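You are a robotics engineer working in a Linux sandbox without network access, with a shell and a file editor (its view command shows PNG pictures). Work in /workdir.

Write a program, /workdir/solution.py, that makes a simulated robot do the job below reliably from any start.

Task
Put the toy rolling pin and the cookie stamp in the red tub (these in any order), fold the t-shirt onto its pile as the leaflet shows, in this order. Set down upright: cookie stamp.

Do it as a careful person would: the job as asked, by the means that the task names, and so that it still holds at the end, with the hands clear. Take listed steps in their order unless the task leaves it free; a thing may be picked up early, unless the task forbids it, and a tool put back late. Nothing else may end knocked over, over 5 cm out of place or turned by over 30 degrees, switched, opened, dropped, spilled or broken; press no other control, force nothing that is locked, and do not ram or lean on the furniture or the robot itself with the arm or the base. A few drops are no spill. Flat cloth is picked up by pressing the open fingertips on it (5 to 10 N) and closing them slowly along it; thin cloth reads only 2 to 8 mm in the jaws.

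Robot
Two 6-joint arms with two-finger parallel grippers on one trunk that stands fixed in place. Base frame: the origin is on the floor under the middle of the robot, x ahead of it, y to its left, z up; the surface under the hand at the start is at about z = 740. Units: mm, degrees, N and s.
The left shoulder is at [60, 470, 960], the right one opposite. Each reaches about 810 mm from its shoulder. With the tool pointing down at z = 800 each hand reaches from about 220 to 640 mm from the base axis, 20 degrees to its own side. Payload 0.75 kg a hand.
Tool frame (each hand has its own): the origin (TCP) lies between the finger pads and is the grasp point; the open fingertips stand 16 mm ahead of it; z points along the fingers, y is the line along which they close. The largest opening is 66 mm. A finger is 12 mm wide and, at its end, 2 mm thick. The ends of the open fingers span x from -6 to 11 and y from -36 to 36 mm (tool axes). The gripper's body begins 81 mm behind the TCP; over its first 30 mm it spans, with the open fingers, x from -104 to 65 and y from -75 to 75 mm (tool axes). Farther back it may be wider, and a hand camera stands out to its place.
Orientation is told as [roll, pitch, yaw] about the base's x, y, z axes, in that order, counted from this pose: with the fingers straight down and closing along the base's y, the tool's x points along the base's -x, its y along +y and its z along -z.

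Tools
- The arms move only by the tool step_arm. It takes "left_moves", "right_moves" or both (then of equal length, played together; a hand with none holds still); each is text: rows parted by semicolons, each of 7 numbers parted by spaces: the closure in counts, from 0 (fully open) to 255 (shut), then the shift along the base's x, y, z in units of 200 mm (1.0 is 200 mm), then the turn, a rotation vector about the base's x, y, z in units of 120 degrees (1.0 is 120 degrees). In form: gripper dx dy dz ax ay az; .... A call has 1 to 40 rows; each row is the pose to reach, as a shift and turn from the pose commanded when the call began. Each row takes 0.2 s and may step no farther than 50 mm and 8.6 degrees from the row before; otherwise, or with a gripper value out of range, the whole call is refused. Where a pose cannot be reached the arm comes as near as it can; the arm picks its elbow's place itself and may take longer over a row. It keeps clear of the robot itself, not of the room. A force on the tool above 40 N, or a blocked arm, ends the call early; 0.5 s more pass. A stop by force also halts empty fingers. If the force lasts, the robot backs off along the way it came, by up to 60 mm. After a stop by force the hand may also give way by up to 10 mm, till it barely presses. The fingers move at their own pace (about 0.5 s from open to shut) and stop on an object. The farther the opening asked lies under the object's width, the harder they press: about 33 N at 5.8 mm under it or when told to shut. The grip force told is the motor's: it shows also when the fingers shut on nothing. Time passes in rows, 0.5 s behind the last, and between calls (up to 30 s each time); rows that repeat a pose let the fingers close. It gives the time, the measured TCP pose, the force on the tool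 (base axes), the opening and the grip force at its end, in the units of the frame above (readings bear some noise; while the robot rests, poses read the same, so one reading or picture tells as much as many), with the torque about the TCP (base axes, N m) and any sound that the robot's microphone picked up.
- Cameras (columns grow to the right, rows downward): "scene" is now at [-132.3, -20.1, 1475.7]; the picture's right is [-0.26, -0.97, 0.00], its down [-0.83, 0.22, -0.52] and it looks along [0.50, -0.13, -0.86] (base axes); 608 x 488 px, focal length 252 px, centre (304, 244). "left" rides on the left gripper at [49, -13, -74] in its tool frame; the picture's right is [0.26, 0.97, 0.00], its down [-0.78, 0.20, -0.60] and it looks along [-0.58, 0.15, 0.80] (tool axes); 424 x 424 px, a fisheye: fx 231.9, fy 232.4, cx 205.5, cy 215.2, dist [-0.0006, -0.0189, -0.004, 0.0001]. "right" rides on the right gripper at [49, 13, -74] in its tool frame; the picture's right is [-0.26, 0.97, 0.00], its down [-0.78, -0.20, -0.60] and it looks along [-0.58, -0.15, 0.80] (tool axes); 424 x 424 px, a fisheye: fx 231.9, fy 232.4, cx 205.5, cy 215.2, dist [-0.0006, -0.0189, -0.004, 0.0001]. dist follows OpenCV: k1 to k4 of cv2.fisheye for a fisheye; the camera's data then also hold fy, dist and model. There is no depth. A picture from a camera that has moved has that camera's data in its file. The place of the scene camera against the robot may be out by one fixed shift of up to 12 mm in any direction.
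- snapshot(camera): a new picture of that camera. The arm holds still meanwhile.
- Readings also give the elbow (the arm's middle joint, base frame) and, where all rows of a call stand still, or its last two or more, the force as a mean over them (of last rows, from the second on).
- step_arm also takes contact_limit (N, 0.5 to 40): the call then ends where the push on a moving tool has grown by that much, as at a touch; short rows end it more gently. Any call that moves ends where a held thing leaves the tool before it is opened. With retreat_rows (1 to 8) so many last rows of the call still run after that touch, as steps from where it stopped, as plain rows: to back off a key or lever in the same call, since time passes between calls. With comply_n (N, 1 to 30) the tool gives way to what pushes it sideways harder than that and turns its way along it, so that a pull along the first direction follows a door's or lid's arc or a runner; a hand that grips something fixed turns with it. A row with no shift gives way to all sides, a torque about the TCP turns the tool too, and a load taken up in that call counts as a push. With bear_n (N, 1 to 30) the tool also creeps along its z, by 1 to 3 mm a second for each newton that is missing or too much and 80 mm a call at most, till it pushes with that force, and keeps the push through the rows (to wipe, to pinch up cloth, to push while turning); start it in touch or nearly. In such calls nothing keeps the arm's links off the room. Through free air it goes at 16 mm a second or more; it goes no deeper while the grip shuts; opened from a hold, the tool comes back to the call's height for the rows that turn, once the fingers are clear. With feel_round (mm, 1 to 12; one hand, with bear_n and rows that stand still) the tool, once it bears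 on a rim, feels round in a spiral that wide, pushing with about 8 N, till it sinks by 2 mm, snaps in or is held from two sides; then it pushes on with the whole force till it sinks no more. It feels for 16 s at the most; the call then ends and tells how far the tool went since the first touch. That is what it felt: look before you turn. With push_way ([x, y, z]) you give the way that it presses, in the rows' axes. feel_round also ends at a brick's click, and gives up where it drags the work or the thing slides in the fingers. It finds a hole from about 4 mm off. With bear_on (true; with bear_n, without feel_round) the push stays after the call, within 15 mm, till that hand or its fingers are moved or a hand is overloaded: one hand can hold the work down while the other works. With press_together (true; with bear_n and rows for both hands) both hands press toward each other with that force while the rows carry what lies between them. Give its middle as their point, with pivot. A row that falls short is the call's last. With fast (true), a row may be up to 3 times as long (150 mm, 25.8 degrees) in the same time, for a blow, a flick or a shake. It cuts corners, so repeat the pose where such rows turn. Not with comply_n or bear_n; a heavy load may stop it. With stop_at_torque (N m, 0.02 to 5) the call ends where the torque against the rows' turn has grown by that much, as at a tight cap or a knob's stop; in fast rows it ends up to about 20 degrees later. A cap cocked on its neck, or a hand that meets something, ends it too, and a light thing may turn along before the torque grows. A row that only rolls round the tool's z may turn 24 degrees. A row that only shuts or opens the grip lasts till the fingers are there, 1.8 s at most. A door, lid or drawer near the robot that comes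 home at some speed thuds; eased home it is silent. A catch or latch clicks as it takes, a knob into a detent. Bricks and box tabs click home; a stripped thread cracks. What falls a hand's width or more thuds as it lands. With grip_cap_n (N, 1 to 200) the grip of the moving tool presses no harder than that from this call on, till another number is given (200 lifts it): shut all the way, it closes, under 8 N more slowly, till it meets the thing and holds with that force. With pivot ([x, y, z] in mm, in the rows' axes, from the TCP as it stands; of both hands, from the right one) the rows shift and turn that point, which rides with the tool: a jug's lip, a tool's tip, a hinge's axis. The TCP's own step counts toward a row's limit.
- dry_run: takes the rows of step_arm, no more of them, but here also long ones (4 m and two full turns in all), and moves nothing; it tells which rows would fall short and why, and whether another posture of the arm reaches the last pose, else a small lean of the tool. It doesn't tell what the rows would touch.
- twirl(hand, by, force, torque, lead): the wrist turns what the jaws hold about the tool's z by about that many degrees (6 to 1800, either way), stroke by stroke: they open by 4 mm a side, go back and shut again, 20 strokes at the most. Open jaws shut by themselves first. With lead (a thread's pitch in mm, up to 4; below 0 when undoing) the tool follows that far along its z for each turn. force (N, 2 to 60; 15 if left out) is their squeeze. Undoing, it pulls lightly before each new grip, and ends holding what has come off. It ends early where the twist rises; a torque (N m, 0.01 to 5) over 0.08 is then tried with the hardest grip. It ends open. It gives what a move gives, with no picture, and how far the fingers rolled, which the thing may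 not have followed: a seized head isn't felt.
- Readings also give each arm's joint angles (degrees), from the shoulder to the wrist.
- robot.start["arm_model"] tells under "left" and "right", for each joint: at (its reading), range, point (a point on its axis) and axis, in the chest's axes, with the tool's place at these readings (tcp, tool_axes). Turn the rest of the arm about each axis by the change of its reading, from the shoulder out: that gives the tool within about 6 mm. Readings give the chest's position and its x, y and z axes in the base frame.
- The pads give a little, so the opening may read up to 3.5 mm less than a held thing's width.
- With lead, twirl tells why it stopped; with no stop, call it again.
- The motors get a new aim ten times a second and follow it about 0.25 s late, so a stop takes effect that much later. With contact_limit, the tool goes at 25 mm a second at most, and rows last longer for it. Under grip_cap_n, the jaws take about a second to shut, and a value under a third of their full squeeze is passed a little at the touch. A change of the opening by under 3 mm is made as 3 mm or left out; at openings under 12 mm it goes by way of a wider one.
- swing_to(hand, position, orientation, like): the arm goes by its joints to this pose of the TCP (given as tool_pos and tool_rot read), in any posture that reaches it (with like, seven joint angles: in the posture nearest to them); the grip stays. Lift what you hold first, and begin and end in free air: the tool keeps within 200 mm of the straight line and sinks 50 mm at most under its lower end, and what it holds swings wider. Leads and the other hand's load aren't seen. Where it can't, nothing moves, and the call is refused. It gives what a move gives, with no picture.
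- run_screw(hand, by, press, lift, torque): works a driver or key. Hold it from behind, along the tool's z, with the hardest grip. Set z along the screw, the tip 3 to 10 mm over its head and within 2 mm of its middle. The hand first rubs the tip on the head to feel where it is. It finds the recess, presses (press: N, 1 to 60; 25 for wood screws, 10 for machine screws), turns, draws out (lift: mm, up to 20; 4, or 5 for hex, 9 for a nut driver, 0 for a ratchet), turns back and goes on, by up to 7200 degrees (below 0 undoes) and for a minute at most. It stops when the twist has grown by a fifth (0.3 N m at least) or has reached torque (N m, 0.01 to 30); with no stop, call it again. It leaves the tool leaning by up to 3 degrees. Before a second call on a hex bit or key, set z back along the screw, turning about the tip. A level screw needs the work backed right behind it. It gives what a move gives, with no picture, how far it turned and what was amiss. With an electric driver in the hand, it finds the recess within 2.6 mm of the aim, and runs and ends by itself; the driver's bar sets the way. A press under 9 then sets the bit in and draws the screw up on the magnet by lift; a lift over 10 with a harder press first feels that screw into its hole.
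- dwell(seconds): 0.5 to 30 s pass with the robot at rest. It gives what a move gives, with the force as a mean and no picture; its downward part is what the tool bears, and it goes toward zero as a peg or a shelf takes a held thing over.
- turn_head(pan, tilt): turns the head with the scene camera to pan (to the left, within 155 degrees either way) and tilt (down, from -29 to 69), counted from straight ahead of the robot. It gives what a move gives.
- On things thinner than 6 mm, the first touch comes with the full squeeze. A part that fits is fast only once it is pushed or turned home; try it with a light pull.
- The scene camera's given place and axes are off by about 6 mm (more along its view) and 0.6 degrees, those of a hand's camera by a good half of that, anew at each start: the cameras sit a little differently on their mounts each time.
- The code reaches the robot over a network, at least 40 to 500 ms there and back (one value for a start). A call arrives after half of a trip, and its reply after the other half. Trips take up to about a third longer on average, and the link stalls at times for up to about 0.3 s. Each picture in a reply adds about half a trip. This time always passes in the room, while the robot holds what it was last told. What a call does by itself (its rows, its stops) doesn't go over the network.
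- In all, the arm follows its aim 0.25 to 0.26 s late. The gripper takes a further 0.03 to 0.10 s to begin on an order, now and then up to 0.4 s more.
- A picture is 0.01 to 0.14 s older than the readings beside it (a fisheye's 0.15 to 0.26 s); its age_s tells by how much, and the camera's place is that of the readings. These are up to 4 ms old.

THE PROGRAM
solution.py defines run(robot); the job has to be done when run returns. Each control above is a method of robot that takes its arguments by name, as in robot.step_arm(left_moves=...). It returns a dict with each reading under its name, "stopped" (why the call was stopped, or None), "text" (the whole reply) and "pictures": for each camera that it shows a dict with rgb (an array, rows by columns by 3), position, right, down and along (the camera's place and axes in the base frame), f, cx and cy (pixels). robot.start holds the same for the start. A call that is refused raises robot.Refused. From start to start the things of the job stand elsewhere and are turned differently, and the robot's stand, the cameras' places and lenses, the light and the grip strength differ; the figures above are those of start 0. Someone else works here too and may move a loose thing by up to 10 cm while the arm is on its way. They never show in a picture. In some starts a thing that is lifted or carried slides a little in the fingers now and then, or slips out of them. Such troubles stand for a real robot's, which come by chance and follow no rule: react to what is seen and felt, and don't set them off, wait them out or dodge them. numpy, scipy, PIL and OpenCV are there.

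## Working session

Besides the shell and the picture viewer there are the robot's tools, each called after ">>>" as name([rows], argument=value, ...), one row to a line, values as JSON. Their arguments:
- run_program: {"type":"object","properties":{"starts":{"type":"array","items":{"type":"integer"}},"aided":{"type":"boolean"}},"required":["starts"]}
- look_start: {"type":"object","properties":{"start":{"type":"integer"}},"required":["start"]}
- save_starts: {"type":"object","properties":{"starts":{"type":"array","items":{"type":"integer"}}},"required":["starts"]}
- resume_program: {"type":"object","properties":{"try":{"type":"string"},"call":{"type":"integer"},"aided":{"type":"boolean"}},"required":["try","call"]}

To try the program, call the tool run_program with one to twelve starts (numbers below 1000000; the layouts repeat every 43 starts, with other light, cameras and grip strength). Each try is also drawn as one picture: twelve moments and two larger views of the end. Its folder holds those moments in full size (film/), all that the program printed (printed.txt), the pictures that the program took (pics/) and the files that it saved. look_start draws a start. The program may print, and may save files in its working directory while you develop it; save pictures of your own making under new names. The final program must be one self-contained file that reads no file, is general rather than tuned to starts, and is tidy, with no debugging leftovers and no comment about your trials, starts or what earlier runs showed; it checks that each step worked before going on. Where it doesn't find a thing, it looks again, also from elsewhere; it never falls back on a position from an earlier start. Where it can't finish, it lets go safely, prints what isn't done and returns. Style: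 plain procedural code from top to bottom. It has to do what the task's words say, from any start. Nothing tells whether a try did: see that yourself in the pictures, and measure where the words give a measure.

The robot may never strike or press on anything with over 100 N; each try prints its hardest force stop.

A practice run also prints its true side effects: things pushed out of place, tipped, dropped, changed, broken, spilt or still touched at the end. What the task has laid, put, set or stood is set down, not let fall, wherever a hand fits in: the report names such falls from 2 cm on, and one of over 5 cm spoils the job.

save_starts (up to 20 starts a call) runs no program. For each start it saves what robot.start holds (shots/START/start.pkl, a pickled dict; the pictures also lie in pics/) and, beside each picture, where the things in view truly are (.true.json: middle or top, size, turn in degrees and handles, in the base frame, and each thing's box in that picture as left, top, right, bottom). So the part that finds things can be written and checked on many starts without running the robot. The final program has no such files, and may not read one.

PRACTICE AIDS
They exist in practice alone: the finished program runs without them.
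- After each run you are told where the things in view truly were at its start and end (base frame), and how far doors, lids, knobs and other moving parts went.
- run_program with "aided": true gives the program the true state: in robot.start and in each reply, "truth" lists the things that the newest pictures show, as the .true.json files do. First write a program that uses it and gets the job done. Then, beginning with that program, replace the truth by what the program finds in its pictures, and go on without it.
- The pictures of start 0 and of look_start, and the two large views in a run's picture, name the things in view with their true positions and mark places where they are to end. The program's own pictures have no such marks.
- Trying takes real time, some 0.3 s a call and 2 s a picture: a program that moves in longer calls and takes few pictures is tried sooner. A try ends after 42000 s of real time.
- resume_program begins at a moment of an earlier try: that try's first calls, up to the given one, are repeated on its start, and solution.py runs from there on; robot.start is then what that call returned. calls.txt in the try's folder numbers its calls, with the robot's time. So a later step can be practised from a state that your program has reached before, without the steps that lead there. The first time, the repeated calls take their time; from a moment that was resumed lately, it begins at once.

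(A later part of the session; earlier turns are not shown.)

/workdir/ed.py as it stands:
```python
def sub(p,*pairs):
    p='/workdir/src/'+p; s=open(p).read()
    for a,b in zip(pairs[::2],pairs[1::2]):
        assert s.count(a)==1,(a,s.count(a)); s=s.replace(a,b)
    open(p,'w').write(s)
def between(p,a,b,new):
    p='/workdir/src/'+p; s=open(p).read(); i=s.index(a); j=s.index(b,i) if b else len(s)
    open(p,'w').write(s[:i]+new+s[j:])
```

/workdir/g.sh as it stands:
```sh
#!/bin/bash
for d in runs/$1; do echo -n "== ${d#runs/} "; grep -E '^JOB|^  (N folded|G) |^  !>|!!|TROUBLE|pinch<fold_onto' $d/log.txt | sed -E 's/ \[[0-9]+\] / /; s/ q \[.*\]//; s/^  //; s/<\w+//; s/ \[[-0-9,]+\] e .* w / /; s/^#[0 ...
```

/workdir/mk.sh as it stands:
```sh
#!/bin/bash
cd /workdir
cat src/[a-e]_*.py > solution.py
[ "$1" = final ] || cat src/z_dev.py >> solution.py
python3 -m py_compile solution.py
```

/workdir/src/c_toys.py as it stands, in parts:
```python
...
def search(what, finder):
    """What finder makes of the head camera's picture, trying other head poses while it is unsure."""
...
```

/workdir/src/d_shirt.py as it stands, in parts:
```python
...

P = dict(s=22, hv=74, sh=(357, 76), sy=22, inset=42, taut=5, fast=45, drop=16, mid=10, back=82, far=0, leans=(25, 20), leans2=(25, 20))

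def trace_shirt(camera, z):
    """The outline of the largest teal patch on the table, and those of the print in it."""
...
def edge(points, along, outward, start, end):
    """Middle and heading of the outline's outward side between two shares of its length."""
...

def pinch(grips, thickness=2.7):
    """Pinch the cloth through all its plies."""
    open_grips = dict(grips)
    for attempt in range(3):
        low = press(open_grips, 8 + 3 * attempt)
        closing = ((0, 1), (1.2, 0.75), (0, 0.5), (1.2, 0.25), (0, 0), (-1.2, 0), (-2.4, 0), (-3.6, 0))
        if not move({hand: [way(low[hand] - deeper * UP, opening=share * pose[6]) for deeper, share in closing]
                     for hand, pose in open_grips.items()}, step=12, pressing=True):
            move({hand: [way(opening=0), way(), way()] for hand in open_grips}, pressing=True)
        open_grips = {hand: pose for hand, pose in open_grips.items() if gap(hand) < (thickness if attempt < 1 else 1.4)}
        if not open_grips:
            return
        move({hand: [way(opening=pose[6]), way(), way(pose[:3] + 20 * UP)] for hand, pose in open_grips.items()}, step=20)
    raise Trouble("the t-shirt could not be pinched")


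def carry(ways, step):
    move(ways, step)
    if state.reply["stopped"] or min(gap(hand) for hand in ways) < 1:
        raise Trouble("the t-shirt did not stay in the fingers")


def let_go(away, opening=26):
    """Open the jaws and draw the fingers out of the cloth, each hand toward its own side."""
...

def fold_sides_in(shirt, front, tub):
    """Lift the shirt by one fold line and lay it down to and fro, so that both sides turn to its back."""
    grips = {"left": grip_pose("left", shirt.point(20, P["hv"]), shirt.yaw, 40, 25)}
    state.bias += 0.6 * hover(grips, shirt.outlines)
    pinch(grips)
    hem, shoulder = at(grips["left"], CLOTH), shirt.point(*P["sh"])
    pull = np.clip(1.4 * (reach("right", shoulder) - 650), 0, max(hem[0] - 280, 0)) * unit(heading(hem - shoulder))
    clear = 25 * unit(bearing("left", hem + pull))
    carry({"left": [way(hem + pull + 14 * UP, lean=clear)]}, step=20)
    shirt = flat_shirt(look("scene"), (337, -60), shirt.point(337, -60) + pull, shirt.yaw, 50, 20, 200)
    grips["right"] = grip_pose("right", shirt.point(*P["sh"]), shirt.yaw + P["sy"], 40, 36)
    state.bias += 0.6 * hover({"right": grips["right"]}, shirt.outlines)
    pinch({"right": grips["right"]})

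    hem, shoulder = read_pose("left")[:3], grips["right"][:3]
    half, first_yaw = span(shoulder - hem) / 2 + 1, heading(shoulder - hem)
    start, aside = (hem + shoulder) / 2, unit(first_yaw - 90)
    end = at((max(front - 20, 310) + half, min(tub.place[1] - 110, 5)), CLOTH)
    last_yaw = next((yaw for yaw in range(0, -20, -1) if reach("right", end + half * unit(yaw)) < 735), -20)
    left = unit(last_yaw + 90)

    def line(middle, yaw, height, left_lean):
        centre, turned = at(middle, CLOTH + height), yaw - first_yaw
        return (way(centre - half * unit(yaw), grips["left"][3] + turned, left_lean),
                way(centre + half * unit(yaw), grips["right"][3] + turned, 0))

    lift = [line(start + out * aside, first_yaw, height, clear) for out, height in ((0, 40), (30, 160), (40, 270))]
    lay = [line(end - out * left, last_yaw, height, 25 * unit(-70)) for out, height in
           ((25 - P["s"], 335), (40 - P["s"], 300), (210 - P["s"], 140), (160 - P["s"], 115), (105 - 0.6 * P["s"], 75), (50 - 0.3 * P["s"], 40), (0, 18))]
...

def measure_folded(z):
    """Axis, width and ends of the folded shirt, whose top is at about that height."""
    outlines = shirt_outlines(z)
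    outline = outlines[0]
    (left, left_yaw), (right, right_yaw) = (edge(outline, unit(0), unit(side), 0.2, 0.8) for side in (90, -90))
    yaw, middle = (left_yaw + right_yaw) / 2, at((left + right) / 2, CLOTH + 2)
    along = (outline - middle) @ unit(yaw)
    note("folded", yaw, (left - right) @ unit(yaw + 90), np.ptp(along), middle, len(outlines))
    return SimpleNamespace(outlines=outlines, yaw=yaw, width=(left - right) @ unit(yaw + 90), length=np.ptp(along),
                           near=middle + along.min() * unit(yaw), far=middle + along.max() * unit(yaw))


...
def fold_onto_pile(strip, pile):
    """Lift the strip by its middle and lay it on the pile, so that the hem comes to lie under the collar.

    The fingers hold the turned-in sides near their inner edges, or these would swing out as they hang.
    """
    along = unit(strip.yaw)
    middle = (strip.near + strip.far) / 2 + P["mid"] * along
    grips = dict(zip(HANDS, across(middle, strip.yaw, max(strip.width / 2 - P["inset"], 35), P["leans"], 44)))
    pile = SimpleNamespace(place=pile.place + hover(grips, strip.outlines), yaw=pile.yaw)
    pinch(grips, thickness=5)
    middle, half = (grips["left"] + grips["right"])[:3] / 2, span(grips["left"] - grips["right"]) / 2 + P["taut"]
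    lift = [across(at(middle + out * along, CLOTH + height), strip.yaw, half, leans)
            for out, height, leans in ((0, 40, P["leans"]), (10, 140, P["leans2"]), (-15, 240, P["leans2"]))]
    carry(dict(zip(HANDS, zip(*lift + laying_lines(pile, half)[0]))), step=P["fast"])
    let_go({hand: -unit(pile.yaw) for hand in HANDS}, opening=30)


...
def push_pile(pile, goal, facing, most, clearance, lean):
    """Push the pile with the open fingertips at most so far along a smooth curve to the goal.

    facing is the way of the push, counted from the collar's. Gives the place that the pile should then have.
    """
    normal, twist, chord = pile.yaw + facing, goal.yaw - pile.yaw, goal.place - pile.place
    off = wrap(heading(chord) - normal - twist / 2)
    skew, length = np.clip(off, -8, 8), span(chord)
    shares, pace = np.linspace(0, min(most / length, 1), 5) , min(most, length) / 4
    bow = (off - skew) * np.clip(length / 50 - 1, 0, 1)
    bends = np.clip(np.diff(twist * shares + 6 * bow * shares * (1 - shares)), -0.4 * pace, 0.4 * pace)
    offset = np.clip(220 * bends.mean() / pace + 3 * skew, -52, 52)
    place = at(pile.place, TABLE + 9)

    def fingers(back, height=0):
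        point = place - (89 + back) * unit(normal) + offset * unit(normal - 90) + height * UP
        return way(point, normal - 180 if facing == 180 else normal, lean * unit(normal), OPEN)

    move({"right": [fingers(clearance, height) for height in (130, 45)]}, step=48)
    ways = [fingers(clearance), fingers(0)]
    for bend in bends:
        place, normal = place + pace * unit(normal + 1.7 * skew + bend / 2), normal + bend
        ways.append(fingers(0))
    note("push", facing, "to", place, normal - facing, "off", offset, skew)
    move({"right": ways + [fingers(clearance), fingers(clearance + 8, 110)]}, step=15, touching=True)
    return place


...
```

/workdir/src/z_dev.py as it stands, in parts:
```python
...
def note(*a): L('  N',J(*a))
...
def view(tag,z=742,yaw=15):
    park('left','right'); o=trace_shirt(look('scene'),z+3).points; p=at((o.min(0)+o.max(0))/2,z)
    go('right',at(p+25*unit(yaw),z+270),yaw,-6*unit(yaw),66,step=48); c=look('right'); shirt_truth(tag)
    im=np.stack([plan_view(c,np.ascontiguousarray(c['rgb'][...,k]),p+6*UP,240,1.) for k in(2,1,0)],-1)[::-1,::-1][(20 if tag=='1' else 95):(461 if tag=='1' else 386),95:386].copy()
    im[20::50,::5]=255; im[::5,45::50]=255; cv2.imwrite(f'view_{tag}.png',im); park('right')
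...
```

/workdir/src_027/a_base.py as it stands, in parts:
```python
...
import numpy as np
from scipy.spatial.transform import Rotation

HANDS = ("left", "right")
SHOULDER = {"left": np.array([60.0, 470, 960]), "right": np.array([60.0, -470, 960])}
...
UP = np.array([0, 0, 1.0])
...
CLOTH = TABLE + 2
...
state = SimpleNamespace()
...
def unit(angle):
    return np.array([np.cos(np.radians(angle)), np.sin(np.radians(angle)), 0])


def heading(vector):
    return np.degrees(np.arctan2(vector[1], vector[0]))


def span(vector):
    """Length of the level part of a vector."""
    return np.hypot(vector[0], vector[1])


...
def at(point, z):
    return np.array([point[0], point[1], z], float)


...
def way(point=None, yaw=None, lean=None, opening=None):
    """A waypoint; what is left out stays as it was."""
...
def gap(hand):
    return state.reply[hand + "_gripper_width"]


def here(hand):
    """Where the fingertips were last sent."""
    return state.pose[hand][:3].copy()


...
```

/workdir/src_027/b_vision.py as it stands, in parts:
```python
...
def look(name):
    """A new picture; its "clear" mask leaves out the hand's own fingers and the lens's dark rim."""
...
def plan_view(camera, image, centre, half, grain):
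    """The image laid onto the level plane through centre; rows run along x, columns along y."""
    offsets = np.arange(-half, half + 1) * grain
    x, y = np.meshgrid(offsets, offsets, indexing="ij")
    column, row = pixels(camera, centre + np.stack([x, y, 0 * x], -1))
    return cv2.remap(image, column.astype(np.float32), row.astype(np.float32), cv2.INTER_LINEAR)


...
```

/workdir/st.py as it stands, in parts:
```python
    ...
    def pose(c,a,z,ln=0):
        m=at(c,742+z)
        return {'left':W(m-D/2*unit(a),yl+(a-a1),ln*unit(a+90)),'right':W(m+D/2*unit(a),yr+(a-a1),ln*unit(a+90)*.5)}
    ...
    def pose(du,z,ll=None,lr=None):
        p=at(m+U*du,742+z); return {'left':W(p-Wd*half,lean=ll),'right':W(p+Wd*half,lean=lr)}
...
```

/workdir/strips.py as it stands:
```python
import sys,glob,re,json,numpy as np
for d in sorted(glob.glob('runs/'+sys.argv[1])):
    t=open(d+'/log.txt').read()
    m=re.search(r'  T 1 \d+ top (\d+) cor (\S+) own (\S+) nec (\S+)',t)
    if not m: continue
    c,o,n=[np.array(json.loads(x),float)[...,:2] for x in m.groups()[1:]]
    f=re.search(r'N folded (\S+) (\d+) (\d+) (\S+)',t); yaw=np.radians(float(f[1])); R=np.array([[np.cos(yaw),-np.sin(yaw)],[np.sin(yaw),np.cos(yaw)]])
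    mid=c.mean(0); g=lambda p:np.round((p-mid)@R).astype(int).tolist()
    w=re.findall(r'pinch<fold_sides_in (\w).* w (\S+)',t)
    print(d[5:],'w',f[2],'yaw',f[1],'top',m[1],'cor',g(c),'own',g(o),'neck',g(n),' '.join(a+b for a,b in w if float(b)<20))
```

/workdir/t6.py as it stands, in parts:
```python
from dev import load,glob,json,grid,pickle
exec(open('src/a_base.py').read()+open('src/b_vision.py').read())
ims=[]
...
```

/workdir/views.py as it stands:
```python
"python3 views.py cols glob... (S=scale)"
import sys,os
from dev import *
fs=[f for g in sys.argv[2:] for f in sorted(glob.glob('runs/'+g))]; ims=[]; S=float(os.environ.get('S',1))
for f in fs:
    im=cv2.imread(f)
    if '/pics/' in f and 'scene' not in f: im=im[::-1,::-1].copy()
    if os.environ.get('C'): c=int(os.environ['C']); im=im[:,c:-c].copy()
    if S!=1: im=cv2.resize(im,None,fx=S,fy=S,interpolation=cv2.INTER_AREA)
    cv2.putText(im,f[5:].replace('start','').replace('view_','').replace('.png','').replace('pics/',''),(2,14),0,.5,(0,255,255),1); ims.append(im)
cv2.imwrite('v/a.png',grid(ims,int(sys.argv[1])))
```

>>> resume_program(try="036_start0", call=82, aided=true)

```text
start 0: the program ran to its end; ended at 205 s after 17 calls; force stops 0; side effects: kid pile was pushed out of place; picture: runs/037_start0/film.png
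truly, at the start (base frame, mm): toy rolling pin middle [337.0, 117.0, 756.0], turned -70.0 degrees; kid tub top [505.0, 110.0, 744.0], turned -90.0 degrees; cookie stamp middle [446.0, -34.0, 771.0], turned -109.0 degrees; teal t-shirt middle [505.0, -239.0, 742.0], its own corners (two of the hem, then the upper outer ends) [[287.0, -107.0, 742.0], [314.0, -407.0, 743.0], [626.0, -460.0, 743.0], [586.0, -1.0, 743.0]], the middle of its top edge [684.0, -224.0, 742.0], 100% lying open; red tub middle [505.0, 110.0, 762.0], turned -90.0 degrees; hexagon cake middle [345.0, 510.0, 758.0], turned -90.0 degrees
truly, at the end (base frame, mm): toy rolling pin middle [516.0, 95.0, 760.0], turned 5.0 degrees; kid tub top [504.0, 118.0, 744.0], turned -91.0 degrees; cookie stamp middle [487.0, 144.0, 775.0], turned -100.0 degrees; teal t-shirt middle [369.0, -265.0, 795.0], its own corners (two of the hem, then the upper outer ends) [[431.0, -215.0, 788.0], [486.0, -293.0, 789.0], [417.0, -258.0, 789.0], [408.0, -281.0, 791.0]], the middle of its top edge [448.0, -225.0, 789.0], 27% lying open; hexagon cake middle [345.0, 510.0, 758.0], turned -90.0 degrees; hexagon cake middle [345.0, 600.0, 758.0], turned -90.0 degrees; birthday candle middle [474.0, 570.0, 775.0], turned -90.0 degrees; jam tart middle [365.0, -815.0, 750.0], turned -90.0 degrees; low wooden block middle [450.0, 620.0, 753.0], turned -90.0 degrees; chocolate brownie middle [455.0, -815.0, 751.0], turned -95.0 degrees; honey bun middle [365.0, -900.0, 752.0], turned -90.0 degrees; cake square middle [455.0, -900.0, 752.0], turned -86.0 degrees; folded yellow t-shirt middle [364.0, -257.0, 770.0], turned -72.0 degrees; folded pink t-shirt middle [368.0, -257.0, 750.0], turned -73.0 degrees
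truly, parts that move: white pastry box inner wall turns from 90 (shut) to 0 (open) degrees: 0 at the start, 0 to 0 on the way, 0 at the end
```

>>> resume_program(try="036_start21", call=88, aided=true)

```text
start 21: the program ran to its end; ended at 240 s after 20 calls; force stops 0; side effects: kid pile was pushed out of place; picture: runs/038_start21/film.png
truly, at the start (base frame, mm): toy rolling pin middle [382.0, 135.0, 756.0], turned -76.0 degrees; kid tub top [555.0, 110.0, 744.0], turned -90.0 degrees; cookie stamp middle [438.0, 4.0, 771.0], turned -82.0 degrees; teal t-shirt middle [555.0, -239.0, 742.0], its own corners (two of the hem, then the upper outer ends) [[337.0, -107.0, 742.0], [364.0, -407.0, 743.0], [676.0, -460.0, 743.0], [636.0, -1.0, 743.0]], the middle of its top edge [734.0, -224.0, 742.0], 100% lying open; red tub middle [555.0, 110.0, 762.0], turned -90.0 degrees
truly, at the end (base frame, mm): toy rolling pin middle [570.0, 97.0, 760.0], turned 4.0 degrees; kid tub top [556.0, 110.0, 744.0], turned -90.0 degrees; cookie stamp middle [502.0, 132.0, 775.0], turned -70.0 degrees; teal t-shirt middle [390.0, -251.0, 794.0], its own corners (two of the hem, then the upper outer ends) [[474.0, -173.0, 786.0], [475.0, -275.0, 801.0], [432.0, -234.0, 791.0], [458.0, -267.0, 800.0]], the middle of its top edge [474.0, -206.0, 790.0], 29% lying open; hexagon cake middle [395.0, 510.0, 758.0], turned -90.0 degrees; hexagon cake middle [395.0, 600.0, 758.0], turned -90.0 degrees; jam tart middle [415.0, -815.0, 750.0], turned -90.0 degrees; low wooden block middle [500.0, 620.0, 753.0], turned -90.0 degrees; chocolate brownie middle [505.0, -815.0, 751.0], turned -95.0 degrees; honey bun middle [415.0, -900.0, 752.0], turned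 -90.0 degrees; cake square middle [505.0, -900.0, 752.0], turned -86.0 degrees; folded yellow t-shirt middle [403.0, -257.0, 770.0], turned -71.0 degrees
truly, parts that move: white pastry box inner wall turns from 90 (shut) to 0 (open) degrees: 0 at the start, 0 to 0 on the way, 0 at the end; white pastry box wall top turns from 90 (shut) to 0 (open) degrees: -0 at the start, -0 to -0 on the way, -0 at the end; white pastry box front wall turns from 90 (shut) to 0 (open) degrees: -0 at the start, -0 to -0 on the way, -0 at the end
```

```bash
cd /workdir && ./g.sh '03[78]_*'; S=.8 python3 views.py 6 '03[78]_*/view_4.png'
```

```text
== 037_start0 again((-4,-16),leans2=(35,36)) W -10 164 l 6.1  r 7.7  u [-91,110] l [75,77,83,88] r [-98,-98,-101,-106] cor [[-79,69],[-80,-89],[99,-92],[78,89]] hem [[77,19],[105,-72]] neck [90,4] top 828 

== 038_start21 again((-17,7),leans2=(35,36)) W -20 168 l 2.9  r 6.9  l 4.2  u [-105,90] l [95,99,111,116] r [-84,-86,-94,-94] cor [[-87,90],[-100,-76],[66,-89],[79,101]] hem [[94,56],[62,-40]] neck [84,25] top 815 
```

View /workdir/v/a.png

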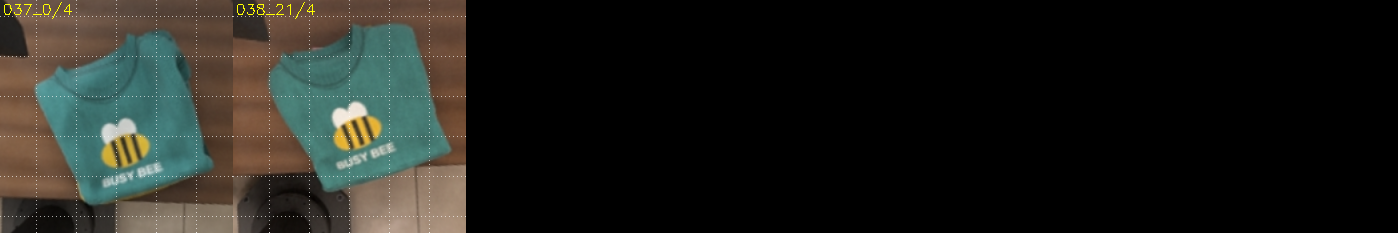

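```bash
cd /workdir && for s in 1 13 21; do grep -E 'fold_sides_in' runs/036_start$s/log.txt | tail -8 | sed -E 's/ \[[0-9]+\] / /; s/ q \[.*\]//' | cut -c1-130; done; cat >> src/z_dev.py <<'E'
def plan(tag,c=None,z=748):
    c=c or look('scene'); im=np.stack([plan_view(c,np.ascontiguousarray(c['rgb'][...,k]),at((500,-70),z),150,1.8) for k in(2,1,0)],-1)[::-1,::-1][:,50:251].copy(); cv2.imwrite(f'view_{tag}.png',im)
E
./mk.sh; echo 'plan("p")' > default_job.txt
```

```text
  M26 #44 hover<fold_sides_in [586,-4,745] 2 d [-10,6] fit 0.93
#46 72 pinch<fold_sides_in r [586,-4,738,41,29,25] e [4,4,8] F [-8,-8,5] w 3.1 
#47 76 carry<fold_sides_in l [311,19,1077,-9,9,-23] e [4,-2,3] F [6,-8,3] w 3.1 
#47 76 carry<fold_sides_in r [634,-15,1077,27,46,37] e [1,2,5] F [-11,-8,-4] w 3.1 
#48 81 carry<fold_sides_in l [311,22,760,-9,9,-23] e [-3,1,1] F [4,-7,-4] w 3.1 
#48 81 carry<fold_sides_in r [634,-12,760,27,36,29] e [0,-1,-2] F [1,2,2] w 3.1 
#49 84 let_go<fold_sides_in l [305,57,875,-9,9,-23] e [0,0,-1] F [2,-6,-3] w 26.0 
#49 84 let_go<fold_sides_in r [605,-17,875,27,36,29] e [3,2,0] F [12,9,-1] w 26.0 
#53 91 pinch<fold_sides_in r [593,-126,764,11,16,3] e [1,-1,5] F [2,1,-4] w 40.5 
#55 94 pinch<fold_sides_in r [593,-126,735,11,16,3] e [3,7,11] F [-8,-4,6] w 3.2 
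#56 99 carry<fold_sides_in l [310,-8,1077,-3,9,-23] e [2,1,3] F [6,-9,3] w 3.2 
#56 99 carry<fold_sides_in r [636,-19,1077,19,46,36] e [1,4,2] F [-12,-9,-4] w 3.2 
#57 104 carry<fold_sides_in l [310,-5,760,-3,9,-23] e [1,0,1] F [5,-6,-4] w 3.2 
#57 104 carry<fold_sides_in r [636,-16,760,19,35,28] e [-3,-4,0] F [4,4,3] w 3.0 
#58 106 let_go<fold_sides_in l [301,34,875,-3,9,-23] e [0,0,-1] F [4,-6,-2] w 26.2 
#58 106 let_go<fold_sides_in r [605,-21,875,19,35,28] e [2,3,1] F [12,10,-1] w 26.0 
  M29 #52 hover<fold_sides_in [615,-99,745] 10 d [-9,8] fit 0.93
#54 100 pinch<fold_sides_in r [615,-99,740,10,28,5] e [8,4,5] F [-2,-2,5] w 4.0 
#55 105 carry<fold_sides_in l [352,53,1077,-22,9,-23] e [2,0,0] F [7,-8,2] w 3.4 
#55 105 carry<fold_sides_in r [672,-64,1077,-3,50,33] e [4,4,2] F [3,2,2] w 4.0 
#56 110 carry<fold_sides_in l [353,55,760,-22,9,-23] e [-3,0,0] F [6,-7,-3] w 3.4 
#56 110 carry<fold_sides_in r [673,-61,760,-3,39,26] e [-2,-3,-2] F [2,2,2] w 4.0 
#57 112 let_go<fold_sides_in l [351,87,875,-22,9,-23] e [1,1,-1] F [2,-2,-3] w 26.2 
#57 112 let_go<fold_sides_in r [646,-64,875,-3,39,26] e [4,1,0] F [13,9,-1] w 25.8 
```

>>> resume_program(try="036_start1", call=48, aided=true)

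```text
start 1: the program ran to its end; ended at 82 s after 1 calls; force stops 0; side effects: kid tee is still touched; picture: runs/039_start1/film.png
truly, at the start (base frame, mm): toy rolling pin middle [272.0, 189.0, 756.0], turned -98.0 degrees; kid tub top [455.0, 260.0, 744.0], turned -90.0 degrees; cookie stamp middle [387.0, 145.0, 771.0], turned -105.0 degrees; teal t-shirt middle [455.0, -90.0, 742.0], its own corners (two of the hem, then the upper outer ends) [[237.0, 43.0, 742.0], [264.0, -257.0, 743.0], [576.0, -310.0, 743.0], [536.0, 149.0, 743.0]], the middle of its top edge [634.0, -74.0, 742.0], 100% lying open; red tub middle [455.0, 260.0, 762.0], turned -90.0 degrees
truly, at the end (base frame, mm): toy rolling pin middle [461.0, 245.0, 760.0], turned 5.0 degrees; kid tub top [457.0, 258.0, 744.0], turned -90.0 degrees; cookie stamp middle [392.0, 282.0, 775.0], turned -91.0 degrees; teal t-shirt middle [481.0, -55.0, 749.0], its own corners (two of the hem, then the upper outer ends) [[293.0, -17.0, 742.0], [263.0, -98.0, 742.0], [558.0, -4.0, 741.0], [592.0, -126.0, 752.0]], the middle of its top edge [654.0, -77.0, 743.0], 50% lying open; red tub middle [457.0, 258.0, 762.0], turned -90.0 degrees
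truly, parts that move: white pastry box inner wall turns from 90 (shut) to 0 (open) degrees: 0 at the start, 0 to 0 on the way, 0 at the end; white pastry box wall top turns from 90 (shut) to 0 (open) degrees: -0 at the start, -0 to -0 on the way, -0 at the end; white pastry box right front ear turns from 90 (shut) to 0 (open) degrees: -0 at the start, -0 to -0 on the way, -0 at the end; white pastry box front wall turns from 90 (shut) to 0 (open) degrees: -0 at the start, -0 to -0 on the way, -0 at the end
```

>>> resume_program(try="036_start21", call=56, aided=true)

```text
start 21: the program ran to its end; ended at 110 s after 1 calls; force stops 0; side effects: kid tee is still touched; picture: runs/040_start21/film.png
truly, at the start (base frame, mm): toy rolling pin middle [382.0, 135.0, 756.0], turned -76.0 degrees; kid tub top [555.0, 110.0, 744.0], turned -90.0 degrees; cookie stamp middle [438.0, 4.0, 771.0], turned -82.0 degrees; teal t-shirt middle [555.0, -239.0, 742.0], its own corners (two of the hem, then the upper outer ends) [[337.0, -107.0, 742.0], [364.0, -407.0, 743.0], [676.0, -460.0, 743.0], [636.0, -1.0, 743.0]], the middle of its top edge [734.0, -224.0, 742.0], 100% lying open; red tub middle [555.0, 110.0, 762.0], turned -90.0 degrees
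truly, at the end (base frame, mm): toy rolling pin middle [570.0, 97.0, 760.0], turned 4.0 degrees; kid tub top [556.0, 110.0, 744.0], turned -90.0 degrees; teal t-shirt middle [508.0, -68.0, 748.0], its own corners (two of the hem, then the upper outer ends) [[321.0, 16.0, 742.0], [306.0, -37.0, 741.0], [608.0, -54.0, 741.0], [580.0, -163.0, 746.0]], the middle of its top edge [681.0, -111.0, 742.0], 51% lying open; red tub middle [556.0, 110.0, 762.0], turned -90.0 degrees; hexagon cake middle [395.0, 510.0, 758.0], turned -90.0 degrees
```

```bash
cd /workdir && S=1.5 python3 views.py 2 '0[34][90]_*/view_p.png'
```

```text
(no output)
```

View /workdir/v/a.png

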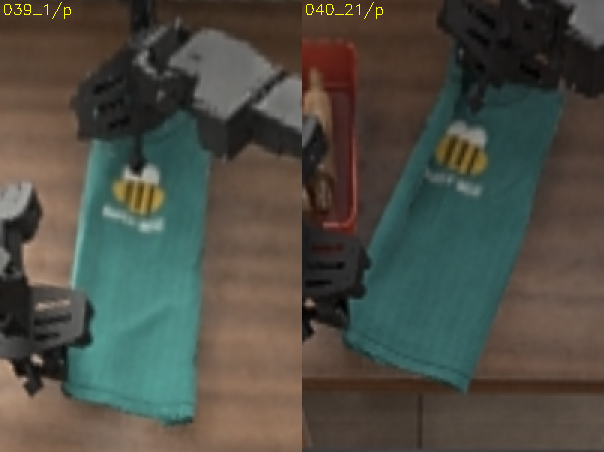

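```bash
cd /workdir && python3 - <<'E'
from ed import *
sub('d_shirt.py','def fold_sides_in(','''def held_widths():
    """The strip's width at the hem hand and at the shoulder hand, which hold its left edge."""
    hem, line = here("left"), here("right") - here("left")
    outline = trace_shirt(look("scene"), CLOTH + 8).points - hem
    along, leftward = outline @ unit(heading(line)), outline @ unit(heading(line) + 90)
    stations = np.arange(20, 280, 15)
    cuts = [leftward[np.abs(along - station) < 4] for station in stations]
    slope, right, _, _ = theilslopes([cut.min() for cut in cuts], stations, method="joint")
    left = np.median([cut.max() for cut in cuts[6:]])
    note("held", left, left - right, left - right - slope * span(line), "r", [cut.min() for cut in cuts[::3]], "l", [cut.max() for cut in cuts[::3]])
    return left - right - slope * np.array([0, span(line)])


def draw_out(pulls):
    """Move the held edge leftward by so much at each hand, which rolls the opposite fold out by half of that."""
    left = unit(heading(here("right") - here("left")) + 90)
    carry({hand: [way(here(hand) + 0.5 * pull * left + 0.4 * max(pulls) * UP), way(here(hand) + pull * left)]
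           for hand, pull in zip(HANDS, pulls)}, step=20)


def fold_sides_in(''')
sub('a_base.py','import Rotation\n','import Rotation\nfrom scipy.stats import theilslopes\n')
E
python3 -c "import scipy;print(scipy.__version__)"; cat >> src/z_dev.py <<'E'
def holding():
    for h in HANDS: state.pose[h][6]=0
def T1(*pulls):
    holding(); held_widths()
    for p in pulls: draw_out(np.array(p,float)); held_widths()
    let_go({hand: unit(85) for hand in HANDS}); view('1',yaw=90); measure_folded(CLOTH+10)
E
./mk.sh; echo 'T1((0,20),(0,20))' > q/a;  echo 'T1((20,20),(0,25))' > q/b
```

```text
1.16.1
```

>>> resume_program(try="036_start1", call=48, aided=true)

```text
start 1: the program ran to its end; ended at 99 s after 12 calls; force stops 0; side effects: none; picture: runs/041_start1/film.png
truly, at the start (base frame, mm): toy rolling pin middle [272.0, 189.0, 756.0], turned -98.0 degrees; kid tub top [455.0, 260.0, 744.0], turned -90.0 degrees; cookie stamp middle [387.0, 145.0, 771.0], turned -105.0 degrees; teal t-shirt middle [455.0, -90.0, 742.0], its own corners (two of the hem, then the upper outer ends) [[237.0, 43.0, 742.0], [264.0, -257.0, 743.0], [576.0, -310.0, 743.0], [536.0, 149.0, 743.0]], the middle of its top edge [634.0, -74.0, 742.0], 100% lying open; red tub middle [455.0, 260.0, 762.0], turned -90.0 degrees
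truly, at the end (base frame, mm): toy rolling pin middle [461.0, 245.0, 760.0], turned 5.0 degrees; kid tub top [457.0, 258.0, 744.0], turned -90.0 degrees; cookie stamp middle [392.0, 282.0, 775.0], turned -91.0 degrees; teal t-shirt middle [487.0, -38.0, 747.0], its own corners (two of the hem, then the upper outer ends) [[298.0, -15.0, 742.0], [275.0, -100.0, 742.0], [558.0, 19.0, 741.0], [605.0, -97.0, 752.0]], the middle of its top edge [662.0, -44.0, 742.0], 52% lying open; jam tart middle [315.0, -665.0, 750.0], turned -90.0 degrees; chocolate brownie middle [405.0, -665.0, 751.0], turned -95.0 degrees; honey bun middle [315.0, -750.0, 752.0], turned -90.0 degrees; folded yellow t-shirt middle [383.0, -456.0, 770.0], turned -81.0 degrees; cake square middle [405.0, -750.0, 752.0], turned -86.0 degrees; folded pink t-shirt middle [388.0, -447.0, 750.0], turned -83.0 degrees; hexagon cake middle [295.0, 660.0, 758.0], turned -90.0 degrees; red tub middle [457.0, 258.0, 762.0], turned -90.0 degrees; white pastry box inner wall middle [390.0, -852.0, 741.0], turned to 0.0 degrees (shut 90.0, open 0.0); white pastry box wall top middle [390.0, -879.0, 741.0], turned to -0.0 degrees (shut 90.0, open 0.0); birthday candle middle [424.0, 720.0, 775.0], turned -90.0 degrees; t-shirt leaflet middle [647.0, -561.0, 873.0], turned -91.0 degrees
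truly, parts that move: white pastry box inner wall turns from 90 (shut) to 0 (open) degrees: 0 at the start, 0 to 0 on the way, 0 at the end; white pastry box wall top turns from 90 (shut) to 0 (open) degrees: -0 at the start, -0 to -0 on the way, -0 at the end; white pastry box right front ear turns from 90 (shut) to 0 (open) degrees: -0 at the start, -0 to -0 on the way, -0 at the end; white pastry box front wall turns from 90 (shut) to 0 (open) degrees: -0 at the start, -0 to -0 on the way, -0 at the end
```

>>> resume_program(try="036_start13", call=57, aided=true)

```text
start 13: the program ran to its end; ended at 107 s after 5 calls; force stops 0; side effects: kid tee is still touched; picture: runs/042_start13/film.png
truly, at the start (base frame, mm): toy rolling pin middle [327.0, 151.0, 756.0], turned 67.0 degrees; kid tub top [505.0, 110.0, 744.0], turned -90.0 degrees; cookie stamp middle [442.0, -51.0, 771.0], turned -58.0 degrees; teal t-shirt middle [505.0, -239.0, 742.0], its own corners (two of the hem, then the upper outer ends) [[287.0, -107.0, 742.0], [314.0, -407.0, 743.0], [626.0, -460.0, 743.0], [586.0, -1.0, 743.0]], the middle of its top edge [684.0, -224.0, 742.0], 100% lying open; red tub middle [505.0, 110.0, 762.0], turned -90.0 degrees; folded yellow t-shirt middle [399.0, -598.0, 770.0], turned -88.0 degrees; folded pink t-shirt middle [405.0, -593.0, 750.0], turned -91.0 degrees
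truly, at the end (base frame, mm): toy rolling pin middle [495.0, 91.0, 760.0], turned -175.0 degrees; kid tub top [501.0, 103.0, 744.0], turned -89.0 degrees; cookie stamp middle [427.0, 115.0, 775.0], turned -48.0 degrees; teal t-shirt middle [494.0, -41.0, 748.0], its own corners (two of the hem, then the upper outer ends) [[298.0, -39.0, 742.0], [286.0, -101.0, 742.0], [548.0, 10.0, 741.0], [610.0, -81.0, 744.0]], the middle of its top edge [668.0, -37.0, 743.0], 45% lying open; red tub middle [501.0, 103.0, 762.0], turned -89.0 degrees
[cut.min() for cut in cuts], stations, method="joint")
                                      ~~~~~~~^^
    return umr_minimum(a, axis, None, out, keepdims, initial, where)
ValueError: zero-size array to reduction operation minimum which has no identity
```

```bash
cd /workdir && grep -hE 'N held|N folded|TROUBLE|Error' runs/04[12]_*/log.txt; python3 strips.py '04[12]_*' | sed 's/, /,/g'; S=.62 python3 views.py 2 '04[12]_*/view_1.png'
```

```text
  N held 14 160 143 r [-146,-143,-142,-137,-136,-134] l [15,-7,12,15,14,12]
  N held 12 158 144 r [-144,-142,-141,-139,-137,-141] l [11,1,-7,13,12,11]
  N held 14 160 142 r [-144,-142,-141,-138,-134,-136] l [13,-10,13,15,15,14]
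  N folded 0 156 390 [466,-39,744] 2
  N held 9 157 117 r [-144,-137,-135,-130,-123,-117] l [2,-26,8,8,12,11]
  N held 8 158 119 r [-147,-142,-136,-133,-127,-120] l [5,-22,9,8,9,8]
TROUBLE Traceback (most recent call last):
ValueError: zero-size array to reduction operation minimum which has no identity
041_start1 w 156 yaw 0 top 762 cor [[-179,84],[-199,-93],[196,-63],[181,71]] own [[-180,17],[-203,-68],[80,51],[127,-65]] neck [184,-12] 
```

View /workdir/v/a.png

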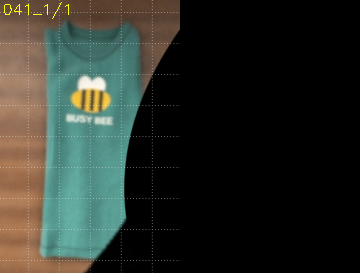

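```bash
cd /workdir && python3 - <<'E'
import glob,re,json,numpy as np
for d in sorted(glob.glob('runs/036_*')):
    t=open(d+'/log.txt').read()
    g=lambda k,h:[np.array(json.loads(a),float) for a in re.findall(k+r'<fold_sides_in '+h+r' (\S+) e',t)]
    F=lambda k,h:[json.loads(a) for a in re.findall(k+r'<fold_sides_in '+h+r' \S+ e \S+ F (\S+)',t)]
    l,r=g('carry','l')[-1],g('carry','r')[-1]; pr=g('pinch','r')[-1]; pl=g('pinch','l')[-1]; cl=g('carry','l')[0]
    m=re.search(r'  T 1 \d+ top (\d+) cor (\S+) own (\S+) nec (\S+)',t); o=np.array(json.loads(m[3]),float); n=np.array(json.loads(m[4]),float)
    ya=np.degrees(np.arctan2(*(r-l)[1::-1])); R=np.array([[np.cos(np.radians(ya)),-np.sin(np.radians(ya))],[np.sin(np.radians(ya)),np.cos(np.radians(ya))]])
    f=lambda p:np.round((p[...,:2]-l[:2])@R).astype(int).tolist()
    hv=re.findall(r'hover<fold_sides_in \S+ (\S+) d (\S+) fit',t)
    print(d[9:],'sep %.0f'%np.hypot(*(r-l)[:2]),'yaw %.0f'%ya,'first %.0f'%np.degrees(np.arctan2(*(pr-cl)[1::-1])),'rpinch',pr[3:].astype(int).tolist(),'HR',f(o[1]),'SR',f(o[2]),'SL',f(o[3]),'neck',f(n),hv[-1],'slid' if 'slide_within' in t else '')
E
```

```text
start0 sep 333 yaw -9 first -9 rpinch [11, 16, 3] HR [-3, -88] SR [292, -22] SL [289, -129] neck [371, -55] ('1', '[-4,-5]') slid
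start1 sep 325 yaw -6 first 7 rpinch [41, 29, 25] HR [-31, -121] SR [250, -1] SL [297, -118] neck [355, -66] ('2', '[-10,6]') 
start10 sep 328 yaw -7 first -2 rpinch [14, 27, 7] HR [-28, -100] SR [225, -25] SL [289, -121] neck [357, -71] ('-1', '[-17,11]') slid
start11 sep 326 yaw -15 first 0 rpinch [18, 32, 11] HR [-17, -91] SR [273, -3] SL [296, -123] neck [361, -65] ('4', '[-18,3]') slid
start13 sep 326 yaw -2 first -10 rpinch [11, 16, 3] HR [-25, -107] SR [238, -9] SL [298, -103] neck [360, -69] ('-5', '[-2,-5]') slid
start15 sep 338 yaw -11 first 9 rpinch [26, 30, 15] HR [-24, -76] SR [267, 0] SL [283, -129] neck [357, -61] ('5', '[-3,6]') 
start16 sep 329 yaw -8 first -3 rpinch [13, 16, 4] HR [-29, -111] SR [251, 4] SL [293, -116] neck [354, -61] ('1', '[-11,15]') slid
start19 sep 327 yaw -7 first -3 rpinch [18, 19, 6] HR [-22, -123] SR [259, -4] SL [301, -125] neck [364, -74] ('2', '[-5,-5]') slid
start21 sep 340 yaw -20 first -8 rpinch [10, 28, 5] HR [-14, -102] SR [275, -15] SL [285, -127] neck [363, -45] ('10', '[-9,8]') slid
start26 sep 333 yaw -9 first 10 rpinch [26, 32, 16] HR [-34, -84] SR [223, 3] SL [297, -111] neck [354, -72] ('-6', '[-16,9]') 
start3 sep 334 yaw -13 first 4 rpinch [22, 28, 11] HR [-11, -100] SR [278, -33] SL [286, -127] neck [361, -55] ('5', '[-4,4]') slid
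start9 sep 343 yaw -12 first 8 rpinch [40, 29, 25] HR [-20, -103] SR [243, 1] SL [301, -120] neck [364, -76] ('-2', '[-6,8]') 
```

```bash
cd /workdir && python3 - <<'E'
from ed import *
between('d_shirt.py','def held_widths(','def fold_sides_in(','''def held_widths():
    """The strip's width at each of the hands that hold its left edge, or None if it is not in view."""
    hem, line = here("left"), here("right") - here("left")
    seen = trace_shirt(look("scene"), CLOTH + 8)
    if seen is None:
        return None
    along, leftward = ((seen.points - hem) @ unit(heading(line) + angle) for angle in (0, 90))
    stations = [station for station in range(20, 280, 15) if np.any(np.abs(along - station) < 4)]
    if len(stations) < 12:
        return None
    cuts = [leftward[np.abs(along - station) < 4] for station in stations]
    slope, right = theilslopes([cut.min() for cut in cuts], stations, method="joint")[:2]
    left = np.median([cut.max() for cut in cuts[6:]])
    note("held", left, left - right, left - right - slope * span(line), "r", [cut.min() for cut in cuts[::3]], "l", [cut.max() for cut in cuts[::3]])
    return left - right - slope * np.array([0, span(line)])


''')
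between('d_shirt.py','    def line(middle, yaw, height, left_lean):','def measure_folded(','''    def line(middle, yaw, out, height, left_lean):
        """Both hands' poses, each so far to the right of a line and so high over it."""
        ends = at(middle, CLOTH) + np.outer((-half, half), unit(yaw)) + np.outer(out, unit(yaw - 90)) + np.outer(height, UP)
        centre, taut = ends.mean(0), half * (ends[1] - ends[0]) / np.linalg.norm(ends[1] - ends[0])
        turned = heading(taut) - first_yaw
        return way(centre - taut, grips["left"][3] + turned, left_lean), way(centre + taut, grips["right"][3] + turned, 0)

    lift = [line(start, first_yaw, out, height, clear) for out, height in ((0, 40), (30, 160), (40, 270))]
    wider = np.array(P["wider"], float)
    for attempt in range(3):
        lay = [line(end, last_yaw, out + more_out * wider, height + more_up * wider, 25 * unit(-70))
               for out, height, more_out, more_up in TO_AND_FRO]
        for lines in lift + lay[:1], lay[1:]:
            carry(dict(zip(HANDS, zip(*lines))), step=26)
        widths = held_widths()
        if widths is None or np.abs(widths - P["width"]).max() < P["tol"] + 2 * attempt:
            break
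        lift, wider = lay[-2:0:-1], np.clip(wider + P["gain"] * (P["width"] - widths), -25, 45)
    let_go({hand: unit(last_yaw + 90) for hand in HANDS})


''')
sub('d_shirt.py','start, aside = (hem + shoulder) / 2, unit(first_yaw - 90)','start = (hem + shoulder) / 2',
'    left = unit(last_yaw + 90)\n','',
'P = dict(s=22, hv=74,','''# The hands' way as they lay the strip down: to the right, height, and what each mm of further width adds to these.
TO_AND_FRO = ((3, 335, 2, 0), (18, 300, 2, 0), (188, 140, 1, 1), (138, 115, 0.85, 0.8), (92, 75, 0.55, 0.5), (43, 40, 0.25, 0.2), (0, 18, 0, 0))
P = dict(wider=(-2, 5), width=156, tol=6, gain=0.8, hv=74,''',
'leans2=(25, 20))','leans2=(35, 36))',
'def pinch(grips, thickness=2.7):','def pinch(grips, thickness=2.7, force=8):',
'8 + 3 * attempt','force + 3 * attempt',
'gap(hand) < (thickness if attempt < 1 else 1.4)','gap(hand) < (thickness, 0.9 * thickness, 1.4)[attempt]',
'pinch(grips, thickness=5)','pinch(grips, thickness=5, force=10)')
between('z_dev.py','def holding():',None,'')
E
sed -n '/def return_pile/,$p' src/d_shirt.py >/dev/null; ./mk.sh; echo 'ALL()' > default_job.txt; ls q
```

```text
(no output)
```

```bash
cd /workdir && python3 - <<'E'
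from ed import *
sub('d_shirt.py','3 * skew, -52, 52)','3 * skew, -28, 28)')
E
./mk.sh; grep -c "TO_AND_FRO" solution.py; cat default_job.txt; ls q; cat > h.sh <<'E'
#!/bin/bash
for d in runs/$1; do echo -n "== ${d#runs/} "; grep -E '^  (N held|N folded|G|P home|P back) |^  !>|!!|TROUBLE|pinch<fold_onto' $d/log.txt | sed -E 's/ \[[0-9]+\] / /; s/ q \[.*\]//; s/^  //; s/<\w+//; s/ \[[-0-9,]+\] e .* w / /; s/^#[0-9]+ [0-9]+ pinch //; s/^G //; s/N folded (\S+ \S+).*/W \1/; s/N held \S+ (\S+ \S+).*/h \1/; s/^P (.)\w+ [0-9]+ \S+ \S+ \[(.*),770\]/\1 \2/; s/ cor .* hem/ hem/; s/^cor .* hem/hem/' | grep -vE '^[lr] 4[0-9]\.' | awk '/^W/{if(n++)next}{print}' | tr '\n' ' ' | cut -c1-${W:-400}; echo; done | grep .
E
chmod +x h.sh
```

```text
2
ALL()
```

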